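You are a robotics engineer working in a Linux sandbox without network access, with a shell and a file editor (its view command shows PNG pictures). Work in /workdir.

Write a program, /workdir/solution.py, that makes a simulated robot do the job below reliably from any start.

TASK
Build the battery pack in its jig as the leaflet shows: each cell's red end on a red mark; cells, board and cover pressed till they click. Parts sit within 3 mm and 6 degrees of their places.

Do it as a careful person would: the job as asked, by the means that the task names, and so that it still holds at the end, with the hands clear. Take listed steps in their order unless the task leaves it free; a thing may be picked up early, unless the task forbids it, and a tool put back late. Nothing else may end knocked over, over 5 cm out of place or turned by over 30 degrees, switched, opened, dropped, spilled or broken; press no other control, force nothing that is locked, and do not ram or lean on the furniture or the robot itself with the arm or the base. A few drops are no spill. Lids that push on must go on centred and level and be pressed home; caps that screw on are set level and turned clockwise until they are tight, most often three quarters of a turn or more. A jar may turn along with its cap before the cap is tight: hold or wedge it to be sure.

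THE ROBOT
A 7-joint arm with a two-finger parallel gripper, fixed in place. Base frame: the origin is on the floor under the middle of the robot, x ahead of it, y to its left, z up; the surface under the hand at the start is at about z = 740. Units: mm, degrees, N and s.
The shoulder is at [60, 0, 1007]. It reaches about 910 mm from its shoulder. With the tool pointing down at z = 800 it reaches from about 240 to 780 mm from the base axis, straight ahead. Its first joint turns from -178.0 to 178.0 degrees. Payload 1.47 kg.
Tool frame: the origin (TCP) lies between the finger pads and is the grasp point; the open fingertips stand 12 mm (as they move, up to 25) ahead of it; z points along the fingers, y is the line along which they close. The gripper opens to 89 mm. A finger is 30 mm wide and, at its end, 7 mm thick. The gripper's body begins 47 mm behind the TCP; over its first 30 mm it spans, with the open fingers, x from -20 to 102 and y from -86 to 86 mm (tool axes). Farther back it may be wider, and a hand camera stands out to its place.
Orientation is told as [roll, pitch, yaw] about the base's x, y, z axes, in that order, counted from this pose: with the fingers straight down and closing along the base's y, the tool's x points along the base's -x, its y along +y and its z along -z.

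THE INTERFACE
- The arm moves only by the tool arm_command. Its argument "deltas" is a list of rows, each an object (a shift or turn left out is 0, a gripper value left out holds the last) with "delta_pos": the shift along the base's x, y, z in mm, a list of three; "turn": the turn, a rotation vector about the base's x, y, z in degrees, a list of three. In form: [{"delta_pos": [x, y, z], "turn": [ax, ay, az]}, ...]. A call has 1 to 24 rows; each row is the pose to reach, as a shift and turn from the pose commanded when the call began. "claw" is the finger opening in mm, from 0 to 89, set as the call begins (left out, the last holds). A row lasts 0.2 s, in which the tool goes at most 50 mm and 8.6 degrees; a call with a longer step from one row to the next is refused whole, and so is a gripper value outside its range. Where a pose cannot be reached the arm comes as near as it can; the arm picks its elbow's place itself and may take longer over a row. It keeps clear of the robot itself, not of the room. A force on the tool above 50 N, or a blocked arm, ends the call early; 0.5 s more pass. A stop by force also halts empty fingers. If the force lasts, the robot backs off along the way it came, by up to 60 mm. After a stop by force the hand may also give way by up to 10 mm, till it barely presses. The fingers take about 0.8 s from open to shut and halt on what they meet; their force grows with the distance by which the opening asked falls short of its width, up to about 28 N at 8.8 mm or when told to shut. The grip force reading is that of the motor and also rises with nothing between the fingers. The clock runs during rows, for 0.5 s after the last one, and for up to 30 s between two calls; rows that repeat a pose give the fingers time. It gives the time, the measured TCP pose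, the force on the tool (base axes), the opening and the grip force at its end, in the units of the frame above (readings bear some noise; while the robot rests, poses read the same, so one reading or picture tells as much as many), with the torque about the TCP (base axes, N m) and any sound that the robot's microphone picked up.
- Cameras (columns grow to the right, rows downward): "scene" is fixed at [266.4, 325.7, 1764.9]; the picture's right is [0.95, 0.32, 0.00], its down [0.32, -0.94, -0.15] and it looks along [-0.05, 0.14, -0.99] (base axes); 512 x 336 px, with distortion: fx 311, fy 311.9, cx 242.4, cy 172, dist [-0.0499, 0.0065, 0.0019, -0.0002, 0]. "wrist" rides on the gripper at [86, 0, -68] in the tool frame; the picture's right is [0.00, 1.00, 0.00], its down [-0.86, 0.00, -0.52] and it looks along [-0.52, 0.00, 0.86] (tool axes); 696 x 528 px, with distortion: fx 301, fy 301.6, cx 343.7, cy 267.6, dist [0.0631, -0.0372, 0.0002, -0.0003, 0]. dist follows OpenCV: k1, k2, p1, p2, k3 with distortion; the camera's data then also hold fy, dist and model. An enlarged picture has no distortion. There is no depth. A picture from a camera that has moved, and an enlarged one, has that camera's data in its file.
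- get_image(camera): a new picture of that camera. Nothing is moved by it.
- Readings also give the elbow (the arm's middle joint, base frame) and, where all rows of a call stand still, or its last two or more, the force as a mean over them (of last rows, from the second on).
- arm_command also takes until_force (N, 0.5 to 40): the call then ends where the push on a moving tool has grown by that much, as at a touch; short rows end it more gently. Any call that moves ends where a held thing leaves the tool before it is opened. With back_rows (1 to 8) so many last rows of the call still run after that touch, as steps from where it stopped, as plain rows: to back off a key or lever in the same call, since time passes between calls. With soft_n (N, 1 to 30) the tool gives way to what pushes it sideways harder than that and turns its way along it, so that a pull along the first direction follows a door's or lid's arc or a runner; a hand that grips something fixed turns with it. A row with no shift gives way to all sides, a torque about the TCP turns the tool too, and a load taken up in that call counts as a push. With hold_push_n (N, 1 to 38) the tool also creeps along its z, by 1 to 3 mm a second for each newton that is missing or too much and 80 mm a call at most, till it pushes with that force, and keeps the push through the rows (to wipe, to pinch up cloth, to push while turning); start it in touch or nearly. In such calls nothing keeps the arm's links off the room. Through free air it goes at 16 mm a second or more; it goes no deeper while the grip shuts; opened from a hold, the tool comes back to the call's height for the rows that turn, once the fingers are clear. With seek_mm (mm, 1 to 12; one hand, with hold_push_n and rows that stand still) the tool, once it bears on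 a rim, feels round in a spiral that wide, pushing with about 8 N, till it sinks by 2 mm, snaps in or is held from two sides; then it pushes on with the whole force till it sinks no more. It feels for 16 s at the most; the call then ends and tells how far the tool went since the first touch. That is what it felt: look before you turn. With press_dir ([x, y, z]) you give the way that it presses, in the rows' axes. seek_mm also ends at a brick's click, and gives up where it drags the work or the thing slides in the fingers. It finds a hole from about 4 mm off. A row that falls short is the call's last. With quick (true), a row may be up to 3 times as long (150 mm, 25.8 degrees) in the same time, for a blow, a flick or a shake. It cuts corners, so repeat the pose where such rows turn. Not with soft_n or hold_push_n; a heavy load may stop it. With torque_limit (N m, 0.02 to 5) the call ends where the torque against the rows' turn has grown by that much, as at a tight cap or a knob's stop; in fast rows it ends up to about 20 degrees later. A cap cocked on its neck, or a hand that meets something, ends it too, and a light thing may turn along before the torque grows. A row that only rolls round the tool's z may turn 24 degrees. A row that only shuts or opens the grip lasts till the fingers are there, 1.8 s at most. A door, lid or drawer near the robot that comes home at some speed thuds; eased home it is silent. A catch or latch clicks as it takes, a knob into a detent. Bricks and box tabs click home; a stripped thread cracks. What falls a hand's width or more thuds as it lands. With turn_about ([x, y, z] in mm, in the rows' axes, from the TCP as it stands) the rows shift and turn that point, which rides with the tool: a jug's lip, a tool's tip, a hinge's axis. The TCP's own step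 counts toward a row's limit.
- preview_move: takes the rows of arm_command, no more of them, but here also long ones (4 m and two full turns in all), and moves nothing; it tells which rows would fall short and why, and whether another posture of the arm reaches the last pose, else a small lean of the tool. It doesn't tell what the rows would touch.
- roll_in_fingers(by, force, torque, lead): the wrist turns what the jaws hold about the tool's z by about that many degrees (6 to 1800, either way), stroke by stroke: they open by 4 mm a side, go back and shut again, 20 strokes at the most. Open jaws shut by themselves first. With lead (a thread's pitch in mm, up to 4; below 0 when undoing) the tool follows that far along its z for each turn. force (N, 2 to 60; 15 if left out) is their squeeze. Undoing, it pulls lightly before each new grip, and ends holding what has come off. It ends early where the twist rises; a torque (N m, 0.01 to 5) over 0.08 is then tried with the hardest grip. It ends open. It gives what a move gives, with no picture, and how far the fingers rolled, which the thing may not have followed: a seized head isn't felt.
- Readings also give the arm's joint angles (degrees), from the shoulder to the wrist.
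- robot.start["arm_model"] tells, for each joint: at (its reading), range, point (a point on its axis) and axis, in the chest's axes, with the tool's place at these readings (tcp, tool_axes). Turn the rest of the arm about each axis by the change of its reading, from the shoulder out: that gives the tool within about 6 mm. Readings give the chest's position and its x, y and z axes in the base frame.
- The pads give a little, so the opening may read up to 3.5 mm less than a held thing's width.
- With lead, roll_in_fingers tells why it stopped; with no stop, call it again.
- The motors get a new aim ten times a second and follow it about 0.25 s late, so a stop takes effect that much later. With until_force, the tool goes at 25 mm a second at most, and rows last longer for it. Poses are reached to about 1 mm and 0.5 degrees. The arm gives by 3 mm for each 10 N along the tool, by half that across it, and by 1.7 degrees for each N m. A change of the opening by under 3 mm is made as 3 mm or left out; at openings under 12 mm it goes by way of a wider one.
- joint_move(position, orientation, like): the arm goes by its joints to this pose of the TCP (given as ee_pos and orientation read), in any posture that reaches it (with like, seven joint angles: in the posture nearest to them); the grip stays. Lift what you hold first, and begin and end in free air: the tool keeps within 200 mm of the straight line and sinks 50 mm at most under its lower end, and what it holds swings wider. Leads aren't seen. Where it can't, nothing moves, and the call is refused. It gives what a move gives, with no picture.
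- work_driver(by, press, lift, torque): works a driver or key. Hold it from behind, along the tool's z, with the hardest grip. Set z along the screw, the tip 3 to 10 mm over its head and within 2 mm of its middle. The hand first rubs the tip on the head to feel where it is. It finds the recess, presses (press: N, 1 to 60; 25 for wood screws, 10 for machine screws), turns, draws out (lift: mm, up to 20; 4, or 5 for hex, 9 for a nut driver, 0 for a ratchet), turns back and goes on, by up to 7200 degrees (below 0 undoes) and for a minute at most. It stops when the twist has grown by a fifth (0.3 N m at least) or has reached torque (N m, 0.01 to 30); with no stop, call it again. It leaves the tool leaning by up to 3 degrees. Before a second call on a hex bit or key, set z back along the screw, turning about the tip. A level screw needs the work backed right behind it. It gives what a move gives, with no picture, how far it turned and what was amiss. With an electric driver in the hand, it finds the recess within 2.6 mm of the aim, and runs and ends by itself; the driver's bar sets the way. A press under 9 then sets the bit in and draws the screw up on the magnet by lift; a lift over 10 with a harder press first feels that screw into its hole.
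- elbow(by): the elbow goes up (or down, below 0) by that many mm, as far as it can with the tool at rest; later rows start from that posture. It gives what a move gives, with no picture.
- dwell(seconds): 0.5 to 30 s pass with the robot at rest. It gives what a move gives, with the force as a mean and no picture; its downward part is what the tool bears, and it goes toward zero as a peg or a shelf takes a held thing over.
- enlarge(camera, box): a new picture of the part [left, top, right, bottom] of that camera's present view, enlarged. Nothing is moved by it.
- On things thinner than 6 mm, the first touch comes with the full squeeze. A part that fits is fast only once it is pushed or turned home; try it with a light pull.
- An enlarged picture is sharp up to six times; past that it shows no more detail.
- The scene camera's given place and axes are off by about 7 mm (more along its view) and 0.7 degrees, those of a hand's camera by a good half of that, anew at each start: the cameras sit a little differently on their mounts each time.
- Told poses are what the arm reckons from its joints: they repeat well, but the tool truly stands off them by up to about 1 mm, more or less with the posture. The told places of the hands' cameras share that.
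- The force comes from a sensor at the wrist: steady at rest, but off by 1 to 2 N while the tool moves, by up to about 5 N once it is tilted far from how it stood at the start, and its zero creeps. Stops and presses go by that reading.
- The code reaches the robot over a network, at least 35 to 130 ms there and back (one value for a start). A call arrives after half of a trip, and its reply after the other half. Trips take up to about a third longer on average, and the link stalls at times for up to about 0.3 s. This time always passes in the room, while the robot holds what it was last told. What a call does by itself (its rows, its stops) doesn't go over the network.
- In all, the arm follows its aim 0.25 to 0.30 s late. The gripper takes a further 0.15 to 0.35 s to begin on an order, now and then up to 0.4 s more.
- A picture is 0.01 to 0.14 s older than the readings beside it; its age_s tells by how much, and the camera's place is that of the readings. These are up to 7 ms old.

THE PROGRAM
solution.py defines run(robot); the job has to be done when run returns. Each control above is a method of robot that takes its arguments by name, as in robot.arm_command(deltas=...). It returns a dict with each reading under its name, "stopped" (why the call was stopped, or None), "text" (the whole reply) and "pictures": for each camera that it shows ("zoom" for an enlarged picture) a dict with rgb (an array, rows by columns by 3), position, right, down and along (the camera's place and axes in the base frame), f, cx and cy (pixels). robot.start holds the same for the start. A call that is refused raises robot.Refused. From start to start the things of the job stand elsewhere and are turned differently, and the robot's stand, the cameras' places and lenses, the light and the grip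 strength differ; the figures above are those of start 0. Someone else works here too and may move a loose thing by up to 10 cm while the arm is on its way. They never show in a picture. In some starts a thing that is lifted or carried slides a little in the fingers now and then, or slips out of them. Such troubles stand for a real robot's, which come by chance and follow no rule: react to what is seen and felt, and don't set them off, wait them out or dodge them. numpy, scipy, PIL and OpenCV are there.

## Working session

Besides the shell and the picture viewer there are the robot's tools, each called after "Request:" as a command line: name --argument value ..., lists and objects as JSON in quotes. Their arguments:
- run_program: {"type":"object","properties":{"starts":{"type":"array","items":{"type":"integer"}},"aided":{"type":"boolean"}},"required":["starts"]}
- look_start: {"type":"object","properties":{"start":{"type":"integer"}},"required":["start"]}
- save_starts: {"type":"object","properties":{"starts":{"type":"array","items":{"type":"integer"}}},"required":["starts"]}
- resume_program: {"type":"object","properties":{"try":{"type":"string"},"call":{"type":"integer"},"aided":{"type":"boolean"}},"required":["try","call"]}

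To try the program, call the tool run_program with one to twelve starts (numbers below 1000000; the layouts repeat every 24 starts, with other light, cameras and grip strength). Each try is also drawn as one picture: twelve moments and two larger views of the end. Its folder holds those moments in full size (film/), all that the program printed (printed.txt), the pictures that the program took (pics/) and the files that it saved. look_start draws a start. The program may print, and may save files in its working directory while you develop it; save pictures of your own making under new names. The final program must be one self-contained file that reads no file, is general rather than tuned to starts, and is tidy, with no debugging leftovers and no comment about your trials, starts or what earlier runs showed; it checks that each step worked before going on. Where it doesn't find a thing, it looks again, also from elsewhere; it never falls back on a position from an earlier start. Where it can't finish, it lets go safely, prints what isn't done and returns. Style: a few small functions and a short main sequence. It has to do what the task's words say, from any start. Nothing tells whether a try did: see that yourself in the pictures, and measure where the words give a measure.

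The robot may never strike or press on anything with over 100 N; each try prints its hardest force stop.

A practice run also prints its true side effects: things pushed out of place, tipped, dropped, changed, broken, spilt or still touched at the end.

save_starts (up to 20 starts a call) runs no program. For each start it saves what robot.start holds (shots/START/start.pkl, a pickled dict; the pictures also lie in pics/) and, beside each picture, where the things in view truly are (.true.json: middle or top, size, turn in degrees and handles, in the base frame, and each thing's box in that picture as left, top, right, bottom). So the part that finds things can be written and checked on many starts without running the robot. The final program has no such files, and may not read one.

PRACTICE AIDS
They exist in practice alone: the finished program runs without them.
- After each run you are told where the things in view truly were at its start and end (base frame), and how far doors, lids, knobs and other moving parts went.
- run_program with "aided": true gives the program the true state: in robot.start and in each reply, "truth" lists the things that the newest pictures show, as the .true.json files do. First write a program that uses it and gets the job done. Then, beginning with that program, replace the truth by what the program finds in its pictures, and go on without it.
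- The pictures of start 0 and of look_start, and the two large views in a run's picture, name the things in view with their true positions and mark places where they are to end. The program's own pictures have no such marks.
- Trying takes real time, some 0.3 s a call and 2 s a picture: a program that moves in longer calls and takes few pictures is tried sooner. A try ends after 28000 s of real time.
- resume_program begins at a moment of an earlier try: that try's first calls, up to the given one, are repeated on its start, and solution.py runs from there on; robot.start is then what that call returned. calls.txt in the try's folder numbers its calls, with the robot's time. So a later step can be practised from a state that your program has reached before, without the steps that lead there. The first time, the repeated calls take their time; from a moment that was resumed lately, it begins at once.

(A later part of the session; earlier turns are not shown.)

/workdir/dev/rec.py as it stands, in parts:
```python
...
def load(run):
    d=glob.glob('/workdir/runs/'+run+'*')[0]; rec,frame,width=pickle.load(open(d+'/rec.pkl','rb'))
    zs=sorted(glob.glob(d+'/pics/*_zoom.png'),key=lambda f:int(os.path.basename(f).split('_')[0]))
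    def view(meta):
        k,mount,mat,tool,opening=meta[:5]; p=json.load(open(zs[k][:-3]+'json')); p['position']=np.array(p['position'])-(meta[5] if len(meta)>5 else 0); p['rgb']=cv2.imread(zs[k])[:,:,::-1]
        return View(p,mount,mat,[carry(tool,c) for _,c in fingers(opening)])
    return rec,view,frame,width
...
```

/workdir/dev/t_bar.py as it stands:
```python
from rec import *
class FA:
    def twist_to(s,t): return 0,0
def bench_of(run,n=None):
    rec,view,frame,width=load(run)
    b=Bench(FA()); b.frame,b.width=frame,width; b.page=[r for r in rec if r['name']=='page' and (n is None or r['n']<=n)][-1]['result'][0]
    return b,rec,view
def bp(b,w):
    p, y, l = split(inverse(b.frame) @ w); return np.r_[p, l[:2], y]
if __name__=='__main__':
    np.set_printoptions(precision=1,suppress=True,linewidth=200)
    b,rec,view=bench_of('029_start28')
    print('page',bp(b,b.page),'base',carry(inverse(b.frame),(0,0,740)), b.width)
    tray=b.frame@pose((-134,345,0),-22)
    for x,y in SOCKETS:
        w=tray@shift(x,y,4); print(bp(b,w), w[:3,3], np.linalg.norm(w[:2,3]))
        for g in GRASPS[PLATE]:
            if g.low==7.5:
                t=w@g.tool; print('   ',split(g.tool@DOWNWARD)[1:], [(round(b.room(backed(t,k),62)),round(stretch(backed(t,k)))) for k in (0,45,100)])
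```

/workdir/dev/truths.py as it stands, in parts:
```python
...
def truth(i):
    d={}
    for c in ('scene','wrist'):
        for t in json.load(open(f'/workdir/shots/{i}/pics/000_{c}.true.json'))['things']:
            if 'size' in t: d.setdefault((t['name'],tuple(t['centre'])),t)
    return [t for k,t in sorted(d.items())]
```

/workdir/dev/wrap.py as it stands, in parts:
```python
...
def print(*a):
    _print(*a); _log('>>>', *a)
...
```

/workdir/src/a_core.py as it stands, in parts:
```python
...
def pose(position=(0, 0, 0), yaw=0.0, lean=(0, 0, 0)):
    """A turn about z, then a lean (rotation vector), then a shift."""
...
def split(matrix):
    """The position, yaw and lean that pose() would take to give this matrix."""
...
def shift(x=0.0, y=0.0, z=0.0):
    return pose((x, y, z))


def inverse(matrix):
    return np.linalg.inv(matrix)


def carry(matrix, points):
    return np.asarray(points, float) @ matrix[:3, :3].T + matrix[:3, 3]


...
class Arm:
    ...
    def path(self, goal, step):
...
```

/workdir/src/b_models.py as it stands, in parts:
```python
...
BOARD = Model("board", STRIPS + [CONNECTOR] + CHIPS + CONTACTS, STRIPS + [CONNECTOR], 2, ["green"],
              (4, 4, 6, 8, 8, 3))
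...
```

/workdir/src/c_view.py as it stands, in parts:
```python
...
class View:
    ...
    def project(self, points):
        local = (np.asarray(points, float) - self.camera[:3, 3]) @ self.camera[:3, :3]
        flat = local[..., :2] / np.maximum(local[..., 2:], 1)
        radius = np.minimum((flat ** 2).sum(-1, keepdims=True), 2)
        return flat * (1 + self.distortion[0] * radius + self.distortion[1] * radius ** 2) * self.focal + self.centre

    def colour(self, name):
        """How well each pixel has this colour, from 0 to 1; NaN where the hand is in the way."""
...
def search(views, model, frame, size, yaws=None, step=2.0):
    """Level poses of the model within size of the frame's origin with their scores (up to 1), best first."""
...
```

```bash
cd /workdir && awk '$2>="#370" && length($2)==4' runs/029_start27/log.txt | cut -c1-330 | head -70
```

```text
  438 #370   touch False tool-goal [0.3 0.4 0.1] z 789.9 F [ 0.2 -0.1 -0.7]
  445 #374   touch True tool-goal [-0.1  0.9  5.9] z 796.8 F [ 0.2  0.2 -0.4]
  445 #375    HEARD/STOP snap None [-0.6 -2.6  8.5] [87.0, 33.5, 3.1, 100.0, -2.4, 46.2, 112.5]
  450 #381 sits True cell share 0.81 [-1.6  0.4  0.2 -0.  -0.1  0.3]
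  454 #385   inspect play [0.44, 0.01, -0.05] share 0.00 J[80, 37, 21, 84, -14, 61, 34] el -40
  460 #391   locate board share 0.84 [-55.8 307.2   0.1   0.    0.  100.6] moved [ 1.6 -1.2  0.4  1.3  0.3 -0.1]
  467 #395 >>> Trouble: the fingers did not shut on the board
  474 #398   straighten J[50, 0, 28, 98, 0, 81, -12] el -0
  478 #406 survey jig [-487  326   12  -21] | shell tray [-510  130    0    0] | cell tray [-239  128    0    0] | plate tray [-181  323    0   -4] | board [-42 370  -1 101] | cover [-509   87    3    0]
  484 #410   locate jig share 0.85 [-486.5  324.1   11.9    0.     0.   -21.2] moved [ 1.3 -1.9 -0.1  0.  -0.  -0.1]
  484 #410   inspect play [0.44, 0.01, -0.05] share 0.00 J[78, 39, 24, 82, -16, 62, 35] el -46
  494 #419 sits False board share 0.05 [-0.  -1.9  0.   0.   0.1  1.3]
  494 #420   NOREACH [-83.3 302.8 115.9  12.1 -23.4   9.2] J[90, 37, 7, 84, -5, 60, 119] el -13
  500 #422   straighten J[71, 0, 7, 98, 0, 82, -12] el -1
  505 #427   locate board share 0.76 [-42.2 370.2   0.    0.    0.  100.7] moved [ 0.4 -0.2  0.9  2.2 -0.   0. ]
  513 #431 >>> Trouble: the fingers did not shut on the board
  520 #434   straighten J[64, 0, 14, 98, 0, 82, -12] el -1
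  523 #442 survey jig [-487  326   12  -21] | shell tray [-509  129    0    0] | cell tray [-238  127    0    0] | plate tray [-180  322    0   -4] | board [-43 377  -1  98] | cover [-509   87    4    0]
  528 #446   locate jig share 0.86 [-486.7  324.    11.9    0.    -0.   -21.2] moved [ 0.7 -1.5  0.   0.   0.  -0. ]
  528 #446   inspect play [0.44, 0.01, -0.05] share 0.00 J[85, 37, 14, 84, -10, 61, 32] el -26
  532 #451   NOREACH [-486.3  323.8  117.5    0.     0.   158.8] J[72, 40, 31, 83, -22, 62, -51] el -61
  537 #453   straighten J[45, 0, 33, 98, 0, 82, -12] el -1
  541 #456 sits False board share 0.06 [-0.2 -2.1  0.   0.   0.1  1.4]
  541 #457   NOREACH [-85.  311.7 116.6  10.9 -23.2   6.4] J[79, 38, 22, 84, -15, 60, 125] el -42
  547 #459   straighten J[56, 0, 22, 98, 0, 82, -12] el -1
  552 #464   locate board share 0.77 [-42.3 378.1   0.1   0.    0.   98. ] moved [ 1.6 -0.5  0.9  1.4  0.   0.1]
  560 #468 >>> Trouble: the fingers did not shut on the board
  567 #471   straighten J[66, 0, 13, 98, 0, 82, -12] el -1
  570 #479 survey jig [-487  325   12  -21] | shell tray [-508  129    0    0] | cell tray [-238  127    0    0] | plate tray [-179  322    0   -4] | board [-42 381  -1  96] | cover [-508   86    3    0]
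  575 #483   locate jig share 0.85 [-486.7  324.2   11.8    0.    -0.   -21.2] moved [ 0.4 -1.2 -0.1  0.  -0.   0. ]
  575 #483   inspect play [0.44, 0.01, -0.05] share 0.00 J[84, 37, 15, 83, -10, 61, 32] el -28
  586 #492 sits False board share 0.05 [ 0.1 -2.   0.   0.   0.   1.2]
  586 #493   NOREACH [-86.7 317.3 116.4  10.4 -23.3   4.1] J[96, 36, -2, 84, 1, 59, 115] el 4
  592 #495   straighten J[80, 0, -2, 98, 0, 82, -12] el 0
  599 #500   locate board share 0.78 [-42.8 382.8  -0.   -0.   -0.   95.4] moved [ 1.5  0.2  0.8  1.1  0.5 -0.4]
  606 #504 >>> Trouble: the fingers did not shut on the board
  614 #507   straighten J[66, 0, 12, 98, 0, 82, -12] el -1
  618 #515 survey jig [-487  326   12  -21] | shell tray [-510  130    0    0] | cell tray [-239  128    0    0] | plate tray [-181  323    0   -4] | board [-43 387   0  94] | cover [-509   87    3    0]
  624 #519   locate jig share 0.84 [-486.7  324.1   11.9    0.     0.   -21.2] moved [ 1.  -1.9 -0.2  0.  -0.  -0.1]
  624 #519   inspect play [0.44, 0.01, -0.05] share 0.00 J[87, 37, 10, 83, -7, 61, 30] el -20
  627 #524   NOREACH [-486.3  324.   117.4    0.     0.   158.7] J[74, 39, 28, 84, -20, 61, -53] el -55
  632 #526   straighten J[49, 0, 29, 98, 0, 82, -12] el -1
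  636 #529 sits False board share 0.05 [-0.1 -2.   0.   0.   0.1  1.3]
  636 #530   NOREACH [-91.1 325.6 116.9   9.3 -24.4   2.7] J[81, 38, 19, 84, -14, 60, 124] el -38
  642 #532   straighten J[59, 0, 19, 98, 0, 82, -12] el -1
  647 #537   locate board share 0.72 [-42.5 387.9   0.4  -0.4   7.1  94.4] moved [ 0.5 -1.   0.6  9.  -0.2  0.3]
  652 #540 >>> Trouble: a pose is out of reach
  659 #543   straighten J[66, 0, 12, 98, 0, 82, -12] el -0
  663 #551 survey jig [-487  326   12  -21] | shell tray [-509  130    0    0] | cell tray [-238  128    0    0] | plate tray [-180  323    0   -4] | board [-43 387  -1  94] | cover [-509   87    4    0]
  668 #555   locate jig share 0.85 [-486.6  324.1   11.7    0.    -0.   -21.2] moved [ 0.9 -1.7 -0.2  0.  -0.  -0. ]
  668 #555   inspect play [0.44, 0.01, -0.05] share 0.00 J[86, 37, 12, 83, -8, 61, 31] el -23
  679 #564 sits False board share 0.05 [-0.4 -2.1  0.   0.   0.2  1.3]
  679 #565   NOREACH [-89.3 324.9 116.7   9.5 -23.7   2.8] J[98, 36, -4, 84, 2, 59, 115] el 7
  685 #567   straighten J[82, 0, -4, 98, 0, 82, -12] el 0
  690 #572   locate board share 0.78 [-43.2 387.8   0.    0.    0.   94.3] moved [ 0.9  0.2  0.8  1.3  0.1 -0.1]
  698 #576 >>> Trouble: the fingers did not shut on the board
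  704 #579   straighten J[66, 0, 12, 98, 0, 82, -12] el -1
  708 #587 survey jig [-487  325   12  -21] | shell tray [-508  129    0    0] | cell tray [-238  127    0    0] | plate tray [-180  322    0   -4] | board [-43 393  -1  92] | cover [-508   86    3    0]
  713 #591   locate jig share 0.85 [-486.7  324.    11.8    0.    -0.   -21.2] moved [ 0.7 -1.3 -0.1  0.  -0.  -0. ]
  713 #591   inspect play [0.44, 0.01, -0.05] share 0.00 J[85, 37, 14, 83, -9, 61, 32] el -26
  717 #596   NOREACH [-486.3  323.8  117.4    0.     0.   158.8] J[73, 40, 30, 83, -22, 62, -51] el -60
  722 #598   straighten J[46, 0, 33, 98, 0, 82, -12] el -1
  726 #601 sits False board share 0.05 [-0.4 -1.9  0.   0.   0.2  1.3]
  726 #601 >>> Trouble: no board is in sight and in reach
  732 #603   straighten J[57, 0, 22, 98, 0, 82, -12] el -1
  735 #611 survey jig [-487  326   12  -21] | shell tray [-510  130    0    0] | cell tray [-239  128    0    0] | plate tray [-181  323    0   -4] | board [-43 393   0  92] | cover [-509   87    3    0]
  740 #615   locate jig share 0.85 [-486.6  324.    11.9    0.     0.   -21.2] moved [ 1.1 -1.8 -0.2  0.  -0.  -0.1]
  740 #615   inspect play [0.44, 0.01, -0.05] share 0.00 J[81, 38, 19, 83, -14, 61, 34] el -38
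  751 #624 sits False board share 0.05 [-0.3 -1.9  0.   0.   0.2  1.2]
  751 #624 >>> Trouble: no board is in sight and in reach
```

```bash
cd /workdir && sed -n 96,112p runs/029_start18/log.txt | cut -c1-300; grep -n "" runs/029_start27/calls.txt | sed -n '408,425p' | cut -c1-260; cd dev; python rec.py 029_start27 391:board 427:board; ls ../runs/029_start27/film
```

```text
  487 #425   locate board share 0.85 [-49.2 298.    0.   -0.    0.   89.7] moved [-2.3 -1.  -2.2  3.9  0.2  0.4]
  493 #428   took board w 30.0 cost 7.2 STAGE [ 14.    1.5  31.   -8.   -0.  -90. ] dev [ 0.4  0.  -0.3] room 24 stretch 468 F [0.2 0.3 0.2] J[-12, 34, -25, 111, 13, 34, -133] el 58
  493 #429    HEARD/STOP None stopped in row 5: the held thing left the tool; the commanded pose is now the measured one [0.2 0.6 0.2] [-8.9, 27.3, -29.6, 109.1, 9.9, 42.6, -132.0]
  495 #429 >>> Trouble: a move was stopped: stopped in row 5: the held thing left the tool; the commanded pose is now the measured one
  500 #431   straighten J[-11, -33, -1, 128, 0, 84, -11] el -3
  504 #439 survey jig [-436  300   12    0] | shell tray [-515  133    0    1] | cell tray [-249  149    0    0] | plate tray [-180  335    0   -4] | cover [-514   91    4    1]
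  509 #443   inspect play [0.72, 0.23, -0.1] share 0.00 J[-4, 2, 9, 133, 0, 45, 5] el -2
  519 #452 sits False board share 0.05 [ 0.3 -2.2 -0.   0.  -0.1  1.2]
  519 #452 >>> Trouble: no board is in sight and in reach
  524 #454   straighten J[-11, -32, 0, 128, 0, 85, -11] el -1
  528 #462 survey jig [-436  300   12    0] | shell tray [-515  134    0    1] | cell tray [-248  150    0    0] | plate tray [-179  336    0   -4] | cover [-514   91    4    1]
  532 #466   locate jig share 0.87 [-436.   299.4   11.8    0.    -0.     0.4] moved [-0.5 -0.9 -0.   0.   0.   0. ]
  532 #466   inspect play [0.72, 0.23, -0.1] share 0.00 J[-7, 2, 12, 132, -1, 45, 6] el -3
  536 #471   NOREACH [-435.3  299.7  117.4    0.     0.  -179.7] J[-8, 3, 14, 133, -1, 44, -85] el -3
  541 #473   straighten J[-11, -32, 0, 128, 0, 85, -11] el -0
  544 #476 sits False board share 0.05 [ 0.4 -2.2 -0.   0.  -0.2  1.4]
  544 #476 >>> Trouble: no board is in sight and in reach
408:408 480.9 s preview_move
409:409 483.5 s arm_command
410:410 483.5 s enlarge
411:411 483.7 s preview_move
412:412 483.8 s preview_move
413:413 487.2 s arm_command
414:414 487.2 s enlarge
415:415 487.3 s preview_move
416:416 487.4 s preview_move
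417:417 492.4 s arm_command
418:418 493.8 s arm_command
419:419 493.8 s enlarge
420:420 494.6 s preview_move
421:421 496.8 s arm_command
422:422 499.7 s joint_move
423:423 499.8 s preview_move
424:424 503.6 s arm_command
425:425 503.6 s enlarge
00_0s.png
01_33s.png
02_61s.png
03_99s.png
04_140s.png
05_196s.png
06_244s.png
07_346s.png
08_478s.png
09_624s.png
10_693s.png
11_776s.png
```

View /workdir/pics/a.png

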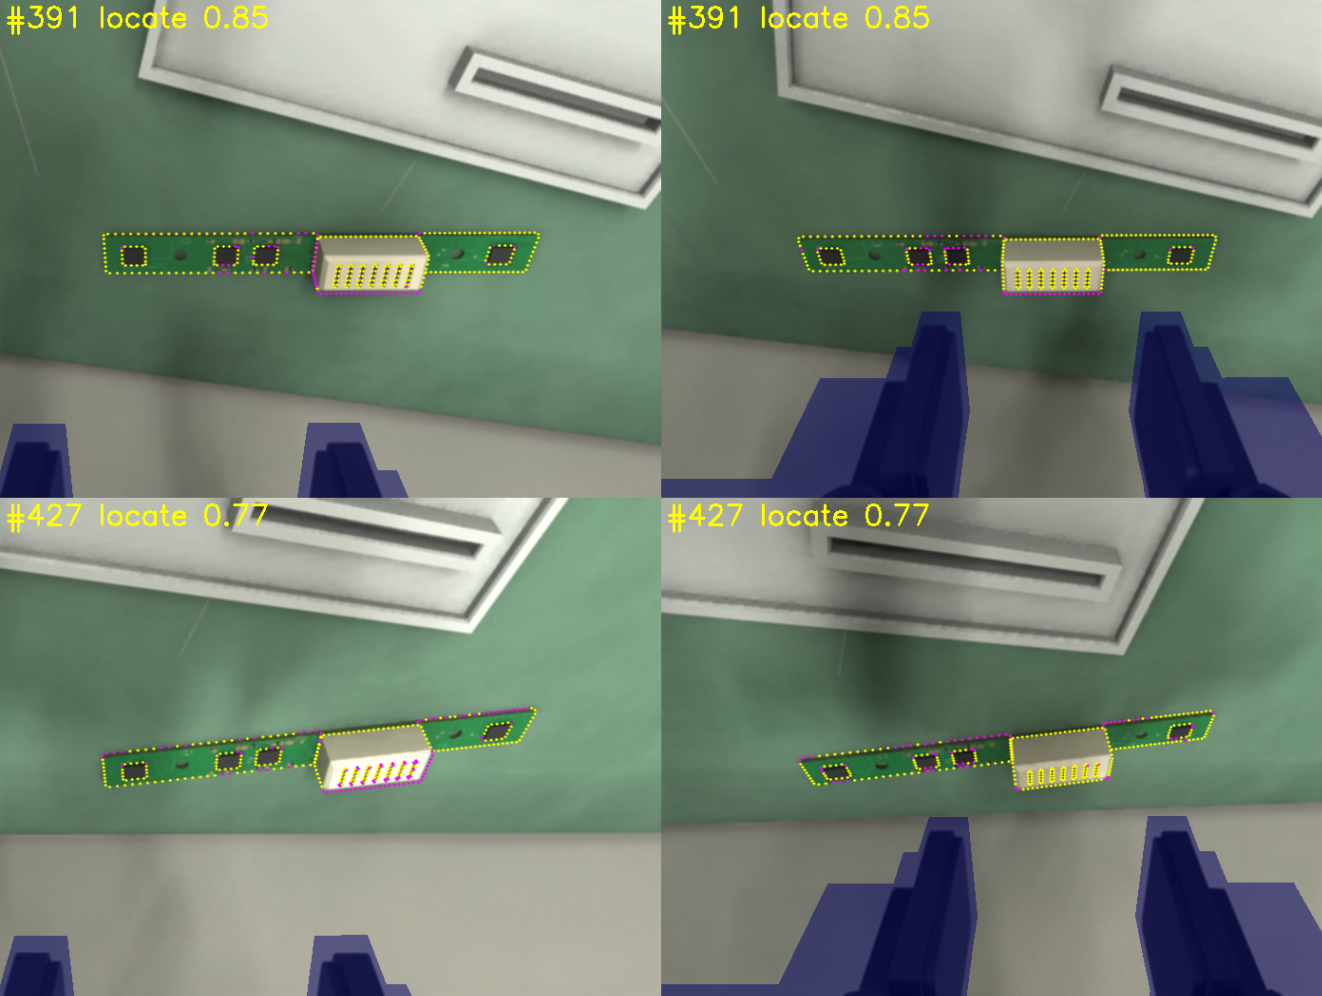

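```bash
cd /workdir/dev && cat > t18.py <<'E'
from t_bar import *
np.set_printoptions(precision=1,suppress=True,linewidth=200)
b,rec,view=bench_of('029_start18')
rs=[r for r in rec if r['n']==439]
print([(r['name'],round(r['result'][1],2)) for r in rs])
vs=[view(m) for m in rs[0]['views']]
T=pose((494,-309,740),5)
print(bp(b,T))
ims=[]
for v in vs:
    c=v.project(T[:3,3]).astype(int); print(c)
    im=np.clip(v.rgb*1.3,0,255).astype(np.uint8); g=np.dstack([np.nan_to_num(v.colour('green'))*255]*3).astype(np.uint8)
    for I in (im,g):
        I=cv2.copyMakeBorder(I,80,80,80,80,0); ims.append(cv2.resize(I[c[1]:c[1]+160,c[0]:c[0]+160],(528,528),interpolation=cv2.INTER_CUBIC))
cv2.imwrite('/workdir/pics/a.png',np.vstack([np.hstack(ims[:2]),np.hstack(ims[2:])])[:,:,::-1])
print([(round(s,2),bp(b,w)) for s,w in search(vs,BOARD,b.frame@shift(-b.width/2,250,2),(b.width/2+20,280))])
E
python t18.py
```

```text
[('page', np.float64(0.71)), ('jig', np.float64(0.82)), ('jig', np.float64(0.32)), ('jig', np.float64(0.38)), ('jig', np.float64(0.22)), ('shell tray', np.float64(1.0)), ('shell tray', np.float64(0.77)), ('shell tray', np.float64(0.66)), ('shell tray', np.float64(0.48)), ('cell tray', np.float64(1.0)), ('cell tray', np.float64(0.81)), ('cell tray', np.float64(0.71)), ('cell tray', np.float64(0.53)), ('plate tray', np.float64(0.96)), ('plate tray', np.float64(0.53)), ('plate tray', np.float64(0.68)), ('plate tray', np.float64(0.64)), ('cover', np.float64(0.9)), ('cover', np.float64(0.5)), ('cover', np.float64(0.31)), ('cover', np.float64(0.32))]
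[-87. 299.   0.   0.   0.  95.]
[551 159]
[555 325]
[]
```

View /workdir/pics/a.png

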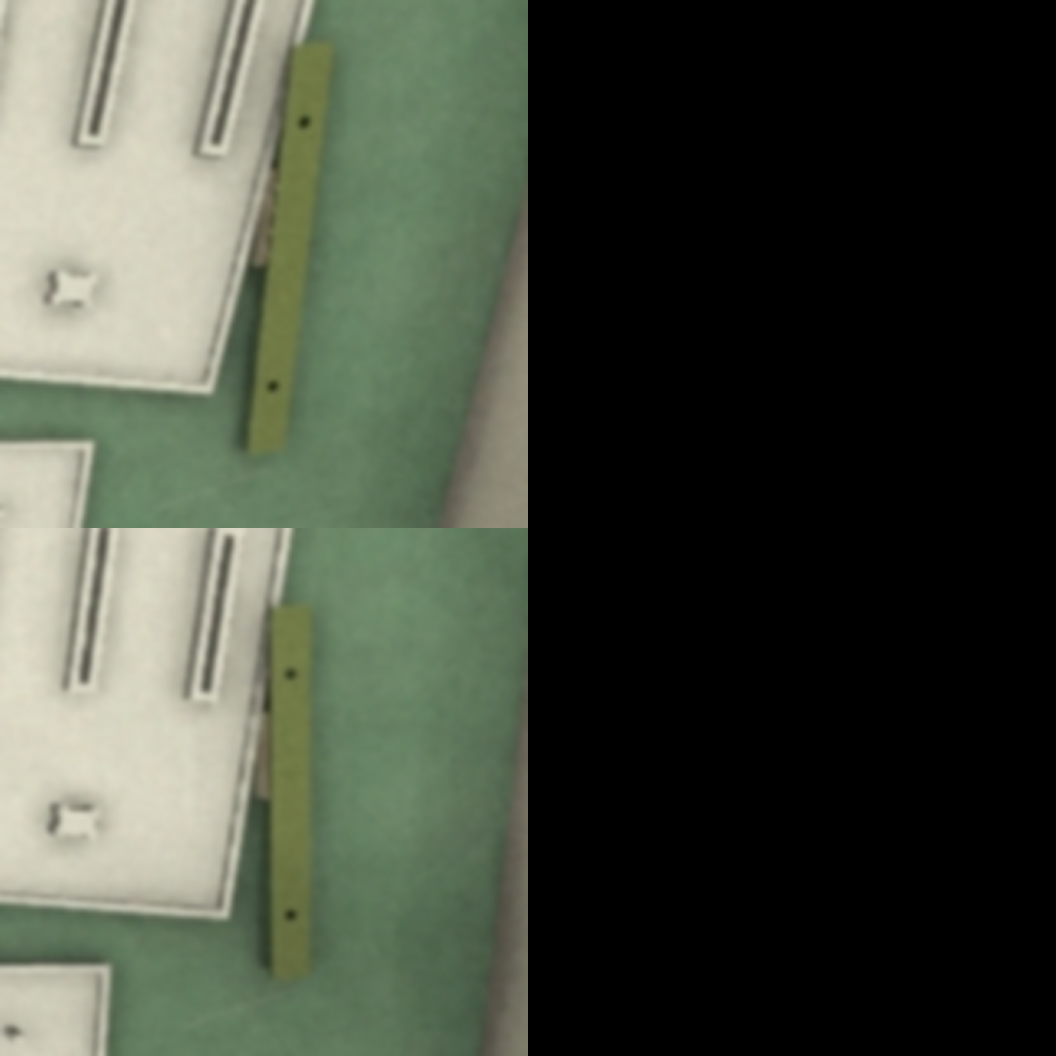

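```bash
cd /workdir && grep -n -B6 -A4 "STOP None" runs/029_start25/log.txt | cut -c1-260; grep -v "s arm_command$\|s enlarge$\|preview_move$" runs/029_start25/calls.txt | head -20; awk '{print}' runs/029_start25/log.txt | grep -n "touch True" | cut -c1-200 | head -40
```

```text
1 0.1 s get_image
3 5.0 s joint_move
5 6.5 s get_image
116 135.9 s joint_move
332 398.1 s joint_move
10:   62 #56   touch True tool-goal [0.6 0.6 1.9] z 777.2 F [0.2 0.1 0.1]
44:  235 #197   touch True tool-goal [0.4 0.  5.8] z 796.4 F [0.1 0.2 0.9]
52:  275 #229   touch True tool-goal [ 0.5 -0.4  5.7] z 796.5 F [-0.5  0.2  0.7]
61:  310 #259   touch True tool-goal [0.  0.5 5.8] z 796.9 F [-0.5  0.   0.9]
69:  347 #289   touch True tool-goal [ 0.9 -0.2  5.9] z 796.9 F [-0.7  0.6  1.3]
76:  381 #318   touch True tool-goal [ 0.4 -0.1  5.7] z 796.6 F [-0.5 -0.3  0.8]
84:  417 #346   touch True tool-goal [ 0.9 -0.4  0.4] z 791.6 F [-0.4  0.2  0.2]
85:  424 #350   touch True tool-goal [0.5 0.1 5.3] z 796.4 F [-0.5 -0.1  0.5]
93:  470 #381   touch True tool-goal [0.2 0.4 3.2] z 803.7 F [-0.2 -0.1  0.7]
94:  477 #385   touch True tool-goal [0.4 0.6 6.6] z 810.6 F [-0.3 -0.2  0.9]
101:  505 #410   touch True tool-goal [0.2 0.4 2.9] z 789.9 F [-0.3  0.2  0.4]
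102:  511 #414   touch True tool-goal [-0.   0.3  6.8] z 803.4 F [-0.6 -0.2  0.8]
```

```bash
cd /workdir && cut -c1-230 runs/029_start25/log.txt | sed -n '5,110p' | grep -v "inspect\|sits True"; cat runs/029_start25/printed.txt; ls runs/029_start25/ runs | tail -30
```

```text
   42 #41   locate jig share 0.92 [-493.6  315.8   11.4   -0.    -0.    -8.6] moved [ 0.5 -0.4 -0.3  0.  -0.  -0. ]
   48 #47   locate shell share 0.91 [-493.7  178.3    4.    -0.     0.     1.7] moved [ 0.  -0.2  0.5  0.   0.1  0. ]
   53 #50   took shell w 57.1 cost 0.0 direct [ 0.   0.  25.5  0.   0.   0. ] dev [-0.1  0.  -0.1] room 61 stretch 310 F [-0.8 -0.1  1.2] J[-16, 9, 31, 146, -10, 26, -68] el -26
   57 #54   hold shell share 0.88 [ 0.2 -0.3  0.3  0.   0.   0.1] w 57.1 
   62 #56   touch True tool-goal [0.6 0.6 1.9] z 777.2 F [0.2 0.1 0.1]
   77 #73   locate contact plate share 0.94 [-294.1  336.7    4.2   -0.     0.5   -0.1] moved [-0.8 -1.2  0.  -0.   0.5 -0. ]
   82 #76   took contact plate w 51.1 cost 0.0 direct [ 0.   0.  30.3  0.   0.   0. ] dev [ 0.3  0.  -0.3] room 66 stretch 461 F [0.4 0.  0.6] J[-26, 30, 17, 113, -12, 39, -92] el -37
   84 #78   NOREACH [-596.5  331.2   95.     0.    -0.   171.5] J[-28, 23, 19, 111, -9, 47, -94] el -31
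   94 #83   hold contact plate share 1.00 [ 0.4  0.1 -0.4 -0.2  0.7  0.2] w 51.1 
   99 #85   touch False tool-goal [ 0.2  0.  -0.2] z 785.5 F [-0.3  0.4  0. ]
  113 #102   locate contact plate share 0.93 [-252.6  336.5    4.5   -0.     0.7   -0.1] moved [-1.3 -1.4  0.3 -0.   0.7 -0. ]
  118 #105   took contact plate w 51.1 cost 0.0 direct [ 0.   0.  30.3  0.   0.   0. ] dev [0.6 0.  0.1] room 66 stretch 472 F [-0.6  0.   0.9] J[-64, 49, 57, 107, -50, 55, -73] el -152
  122 #109   hold contact plate share 1.00 [ 1.2 -0.1 -0.8  0.1  0.  -0.1] w 51.1 
  127 #111   touch False tool-goal [-0.1 -0.2  0.2] z 786.2 F [-0.1  0.2  0.4]
  136 #116   straighten J[-8, -22, 0, 120, 0, 82, -8] el -0
  149 #129   locate contact plate share 0.97 [-210.   336.5    4.    -0.    -0.    -0.1] moved [-0.7 -1.4 -0.1  0.  -0.  -0.1]
  154 #132   took contact plate w 51.1 cost 0.0 direct [ 0.   0.  30.3  0.   0.   0. ] dev [-0.2  0.   0.2] room 66 stretch 481 F [-0.3  0.3  0.7] J[-15, 32, -3, 107, 2, 41, -110] el 7
  158 #136   hold contact plate share 1.00 [-0.  -0.1 -0.1 -0.   1.1  0. ] w 51.1 
  163 #138   touch False tool-goal [ 0.4 -0.3 -0.2] z 786.1 F [-0.1  0.1  0.1]
  177 #155   locate contact plate share 0.97 [-167.7  336.5    4.     0.     0.2   -0. ] moved [-0.4 -1.3 -0.2  0.   0.2  0. ]
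  182 #158   took contact plate w 51.1 cost 0.0 direct [ 0.   0.  30.3  0.   0.   0. ] dev [ 0.4  0.  -0.5] room 66 stretch 497 F [-0.3 -0.1  0.2] J[-15, 34, -9, 103, 8, 43, -118] el 20
  186 #162   hold contact plate share 1.00 [ 0.4 -0.2 -0.4 -0.   0.3  0. ] w 51.1 
  191 #164   touch False tool-goal [ 0.2 -0.  -0. ] z 785.5 F [0.  0.2 0.5]
  205 #181   locate cell share 0.94 [-355.7   18.2    9.1    0.    -0.   179.8] moved [ 0.  -0.1 -4.8 -0.   0.2 -0.1]
  211 #184   took cell w 18.0 cost 0.6 direct [  4.   -0.   21.5   0.    0.  180. ] dev [-0.   0.   0.4] room 63 stretch 137 F [-0.1  0.7  2. ] J[16, -29, -38, 179, -37, 30, -75] el -72
  212 #186   NOREACH [-554.9  342.    95.     0.    -0.   171.5] J[16, -50, -31, 176, -30, 54, -76] el -103
  224 #191   hold cell share 0.96 [-0.3 -0.1  0.1 -0.  -0.6  0. ] w 18.0 
  228 #193   touch False tool-goal [ 0.1 -0.2  0.2] z 788.9 F [-0.3  0.3 -0.2]
  235 #197   touch True tool-goal [0.4 0.  5.8] z 796.4 F [0.1 0.2 0.9]
  237 #199    HEARD/STOP snap None [-2.9 -1.2 11.6] [37.1, 32.0, -21.5, 105.5, 15.7, 45.1, 106.1]
  251 #215   locate cell share 0.67 [-281.3  127.4   13.1    0.     0.   179.8] moved [ 0.8  0.8  1.1  0.1 -4.1 -2.2]
  256 #218   took cell w 18.0 cost 0.0 direct [ 0.   0.  21.5  0.   0.   0. ] dev [0.4 0.  0.1] room 66 stretch 262 F [-0.2  0.1  0.7] J[11, -1, -29, 156, 0, 25, 72] el -3
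  264 #223   hold cell share 0.88 [-0.3 -0.2  0.6 -0.   1.1  0.1] w 18.0 
  269 #225   touch False tool-goal [ 0.1  0.2 -0.3] z 787.9 F [0.2 0.1 0. ]
  275 #229   touch True tool-goal [ 0.5 -0.4  5.7] z 796.5 F [-0.5  0.2  0.7]
  275 #230    HEARD/STOP snap None [-2.5 -0.1  8.6] [21.0, 26.2, -10.5, 112.5, 6.9, 41.8, -75.0]
  290 #246   locate cell share 0.76 [-282.1  179.6   13.1    0.    -0.     0.3] moved [-0.4 -0.7  0.9 -0.  -3.7  1.7]
  296 #249   took cell w 18.0 cost 0.0 direct [ 0.   0.  21.5  0.   0.   0. ] dev [ 0.2  0.  -0.2] room 66 stretch 310 F [0.  0.  0.4] J[8, 7, -23, 146, 7, 27, -111] el 16
  299 #253   hold cell share 0.91 [ 0.5 -0.2  0.9 -0.   0.6  0.2] w 18.0 
  303 #255   touch False tool-goal [0.1 0.1 0.1] z 787.9 F [ 0.2 -0.2  0.5]
  307 #259    HEARD/STOP snap stopped in row 12: the force on the tool changed by as much as was asked; the commanded pose now lies on the row's line, as far along as the tool got [-0.5  0.   0.9] [20.7, 23.6, -17.4, 117.4, 10.5, 
  310 #259   touch True tool-goal [0.  0.5 5.8] z 796.9 F [-0.5  0.   0.9]
  323 #275   locate cell share 0.82 [-65.6  58.2   9.1   0.    0.  159.1] moved [-1.1  0.8 -0.6 -0.   0.2  0.5]
  328 #278   took cell w 18.0 cost 1.2 direct [  1.5  -0.   23.3   0.    8.  180. ] dev [ 0.1  0.  -0. ] room 23 stretch 315 F [-0.1  0.1  0.3] J[64, -22, -117, 142, -51, 34, -80] el -105
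  336 #283   hold cell share 0.95 [-0.5 -0.2  0.4  0.  -0.2  0.1] w 18.0 
  341 #285   touch False tool-goal [ 0.4 -0.1 -0.1] z 790.1 F [-0.4  0.3 -0.2]
  344 #289    HEARD/STOP snap stopped in row 12: the force on the tool changed by as much as was asked; the commanded pose now lies on the row's line, as far along as the tool got [-0.7  0.6  1.3] [52.4, 30.7, -35.7, 112.3, 25.0, 
  347 #289   touch True tool-goal [ 0.9 -0.2  5.9] z 796.9 F [-0.7  0.6  1.3]
  360 #305   locate cell share 0.52 [-182.5  127.8   13.1   -0.     0.     0.2] moved [-2.3  0.3  2.5 -0.  -4.3  2. ]
  366 #308   took cell w 18.0 cost 0.0 direct [ 0.   0.  21.5  0.   0.   0. ] dev [-0.2  0.   0.4] room 67 stretch 304 F [-0.7  0.1  0.3] J[33, 13, -62, 147, 25, 29, -141] el 63
  370 #312   hold cell share 0.90 [ 0.6  0.   0.8  0.   0.8 -0. ] w 18.0 
  374 #314   touch False tool-goal [ 0.2 -0.4  0.1] z 788.4 F [-0.3  0.1  0. ]
  381 #318   touch True tool-goal [ 0.4 -0.1  5.7] z 796.6 F [-0.5 -0.3  0.8]
  383 #320    HEARD/STOP snap stopped in row 3: the force on the tool passed its limit at 50 N (the readings are from after the stop); the commanded pose is now the measured one [-0.7 -0.1  1.4] [53.2, 28.2, -42.7, 118.9, 27.9, 43
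  398 #332   straighten J[-8, -22, 0, 120, 0, 82, -8] el -1
  402 #337   locate cell share 0.88 [-51.5 136.2   9.1  -0.   -0.  -45.4] moved [ 2.1 -0.6 -1.3  0.   0.6  0.4]
  408 #340   took cell w 18.5 cost 5.0 direct [-11.   -3.9  24.3   8.8 -16.1  -1.3] dev [-0.1  0.  -0.3] room 23 stretch 360 F [-0.4 -0.4  0.4] J[-20, 18, -20, 135, -28, 24, -58] el 17
  412 #344   hold cell share 0.81 [ 0.4  0.   0.4  0.   0.3 -0.5] w 18.5 
  417 #346   touch True tool-goal [ 0.9 -0.4  0.4] z 791.6 F [-0.4  0.2  0.2]
  424 #350   touch True tool-goal [0.5 0.1 5.3] z 796.4 F [-0.5 -0.1  0.5]
  426 #352    HEARD/STOP snap None [-3.3  0.5 12.6] [-4.4, 18.1, 9.2, 125.1, -4.8, 36.9, -73.3]
  443 #369   locate board share 0.79 [-70.4 446.4  -0.   -0.   -0.   94.5] moved [-0.8 -1.9 -2.3  1.5 -2.   1.7]
  449 #372   took board w 12.0 cost 1.2 direct [12.5  0.  30.3  0.  -8.   0. ] dev [-0.1  0.  -0.5] room 13 stretch 618 F [-0.6 -0.1  0.7] J[-15, 63, -24, 57, 30, 58, 136] el 41
  451 #374   NOREACH [-480.5  314.1   95.    -1.2   -8.    -8.6] J[-15, 59, -24, 55, 28, 65, 137] el 38
  466 #379   hold board share 0.63 [-0.3  0.1 -0.  -0.   0.   0.1] w 12.0 
  470 #381   touch True tool-goal [0.2 0.4 3.2] z 803.7 F [-0.2 -0.1  0.7]
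  477 #385   touch True tool-goal [0.4 0.6 6.6] z 810.6 F [-0.3 -0.2  0.9]
  477 #386    HEARD/STOP snap None [-2.7 -1.   7.9] [40.0, 24.5, -31.3, 116.9, 18.3, 43.4, -83.6]
  490 #401   locate cover share 0.92 [-491.5   90.3    4.     0.    -0.     1.7] moved [-0.4 -0.1  0.2  0.  -0.1 -0.1]
  496 #404   took cover w 57.1 cost 1.5 direct [  0.   0.  26.   0.   0. 180.] dev [ 0.8  0.  -0.3] room 62 stretch 226 F [-0.9 -0.1  1.6] J[60, -7, -43, 163, -13, 23, 118] el -28
  500 #408   hold cover share 0.75 [ 0.4  0.1  0.5 -0.   0.2 -0.1] w 57.1 
  505 #410   touch True tool-goal [0.2 0.4 2.9] z 789.9 F [-0.3  0.2  0.4]
  511 #414   touch True tool-goal [-0.   0.3  6.8] z 803.4 F [-0.6 -0.2  0.8]
  513 #416    HEARD/STOP snap None [-4.6 -0.5 11. ] [50.5, 30.2, -39.4, 113.7, 26.6, 45.4, 94.4]
  518 #422 >>> The battery pack is built.
The battery pack is built.
026_start20
026_start23
027_start18
027_start23
028_start18
028_start20
028_start23
029_start17
029_start18
029_start19
029_start20
029_start21
029_start22
029_start23
029_start24
029_start25
029_start26
029_start27
029_start28

runs/029_start25/:
calls.txt
film
film.png
joints.pkl
log.txt
pics
printed.txt
rec.pkl
solution.py
```

```bash
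cd /workdir/dev && cat truths.py | head -30; cat > t_lay.py <<'E'
from t_bar import *
from truths import truth
np.set_printoptions(precision=0,suppress=True,linewidth=200)
for k in range(24):
    ds=sorted(glob.glob('/workdir/runs/02[2-9]_start%d'%k)+glob.glob('/workdir/runs/02[2-9]_start%d'%(k+24)))
    ds=[d for d in ds if os.path.exists(d+'/rec.pkl')]
    if not ds: print(k,'none'); continue
    rec,frame,width=pickle.load(open(ds[-1]+'/rec.pkl','rb'))
    T=truth(k)
    far=sorted([(round(np.hypot(t['centre'][0]-60,t['centre'][1])),t['name'][:12]) for t in T if any(w in t['name'] for w in ('cell','board','plate')) and 'tray' not in t['name']])
    print(k,carry(inverse(frame),(0,0,740))[:2],round(split(frame)[1]),round(width),far[0],far[-3:])
E
python t_lay.py
```

```text
import json
def truth(i):
    d={}
    for c in ('scene','wrist'):
        for t in json.load(open(f'/workdir/shots/{i}/pics/000_{c}.true.json'))['things']:
            if 'size' in t: d.setdefault((t['name'],tuple(t['centre'])),t)
    return [t for k,t in sorted(d.items())]
0 [-552. -304.] 1 670 (354, 'lithium cell') [(614, 'protection b'), (689, 'contact plat'), (793, 'lithium cell')]
1 [-387. -252.] -90 663 (212, 'lithium cell') [(558, 'contact plat'), (572, 'contact plat'), (713, 'protection b')]
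2 [-603. -249.] 0 672 (448, 'lithium cell') [(696, 'contact plat'), (718, 'contact plat'), (743, 'contact plat')]
3 [-492. -300.] 0 666 (454, 'lithium cell') [(687, 'contact plat'), (698, 'contact plat'), (714, 'protection b')]
4 [-546. -246.] 0 669 (375, 'lithium cell') [(716, 'contact plat'), (723, 'contact plat'), (731, 'contact plat')]
5 [-447. -303.] 0 678 (327, 'lithium cell') [(699, 'contact plat'), (713, 'contact plat'), (728, 'contact plat')]
6 [-498. -249.] 0 678 (343, 'lithium cell') [(679, 'contact plat'), (694, 'contact plat'), (712, 'contact plat')]
7 [-439. -356.] -45 679 (327, 'lithium cell') [(707, 'contact plat'), (729, 'contact plat'), (753, 'contact plat')]
8 [-540. -249.] 0 669 (441, 'lithium cell') [(702, 'contact plat'), (714, 'lithium cell'), (807, 'protection b')]
9 [-445. -293.] 1 665 (384, 'lithium cell') [(673, 'contact plat'), (688, 'contact plat'), (706, 'contact plat')]
10 [-588. -204.] -90 663 (385, 'lithium cell') [(677, 'contact plat'), (687, 'lithium cell'), (725, 'protection b')]
11 [-500. -197.] -89 667 (301, 'lithium cell') [(575, 'contact plat'), (602, 'contact plat'), (630, 'contact plat')]
12 [-477. -304.] -1 663 (406, 'lithium cell') [(712, 'contact plat'), (731, 'contact plat'), (802, 'lithium cell')]
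13 [-441. -204.] -90 672 (311, 'lithium cell') [(569, 'lithium cell'), (588, 'contact plat'), (610, 'lithium cell')]
14 [-393. -255.] -90 660 (288, 'lithium cell') [(577, 'contact plat'), (594, 'contact plat'), (612, 'contact plat')]
15 [-537. -303.] 0 663 (313, 'lithium cell') [(724, 'contact plat'), (747, 'contact plat'), (773, 'lithium cell')]
16 [-540. -246.] 0 675 (422, 'lithium cell') [(663, 'contact plat'), (682, 'contact plat'), (702, 'contact plat')]
17 [-492. -297.] 0 669 (400, 'lithium cell') [(694, 'contact plat'), (711, 'contact plat'), (758, 'protection b')]
18 [-396. -195.] -90 669 (335, 'lithium cell') [(555, 'protection b'), (571, 'contact plat'), (687, 'lithium cell')]
19 [-542. -194.] -89 677 (256, 'lithium cell') [(596, 'contact plat'), (621, 'contact plat'), (647, 'contact plat')]
20 [-495. -249.] 0 670 (300, 'lithium cell') [(713, 'contact plat'), (723, 'contact plat'), (736, 'lithium cell')]
21 [-495. -297.] 0 672 (354, 'lithium cell') [(721, 'contact plat'), (739, 'contact plat'), (769, 'lithium cell')]
22 [-506. -201.] -90 672 (301, 'lithium cell') [(579, 'contact plat'), (602, 'contact plat'), (626, 'contact plat')]
23 [-396. -301.] -44 668 (321, 'lithium cell') [(638, 'contact plat'), (652, 'contact plat'), (761, 'lithium cell')]
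```

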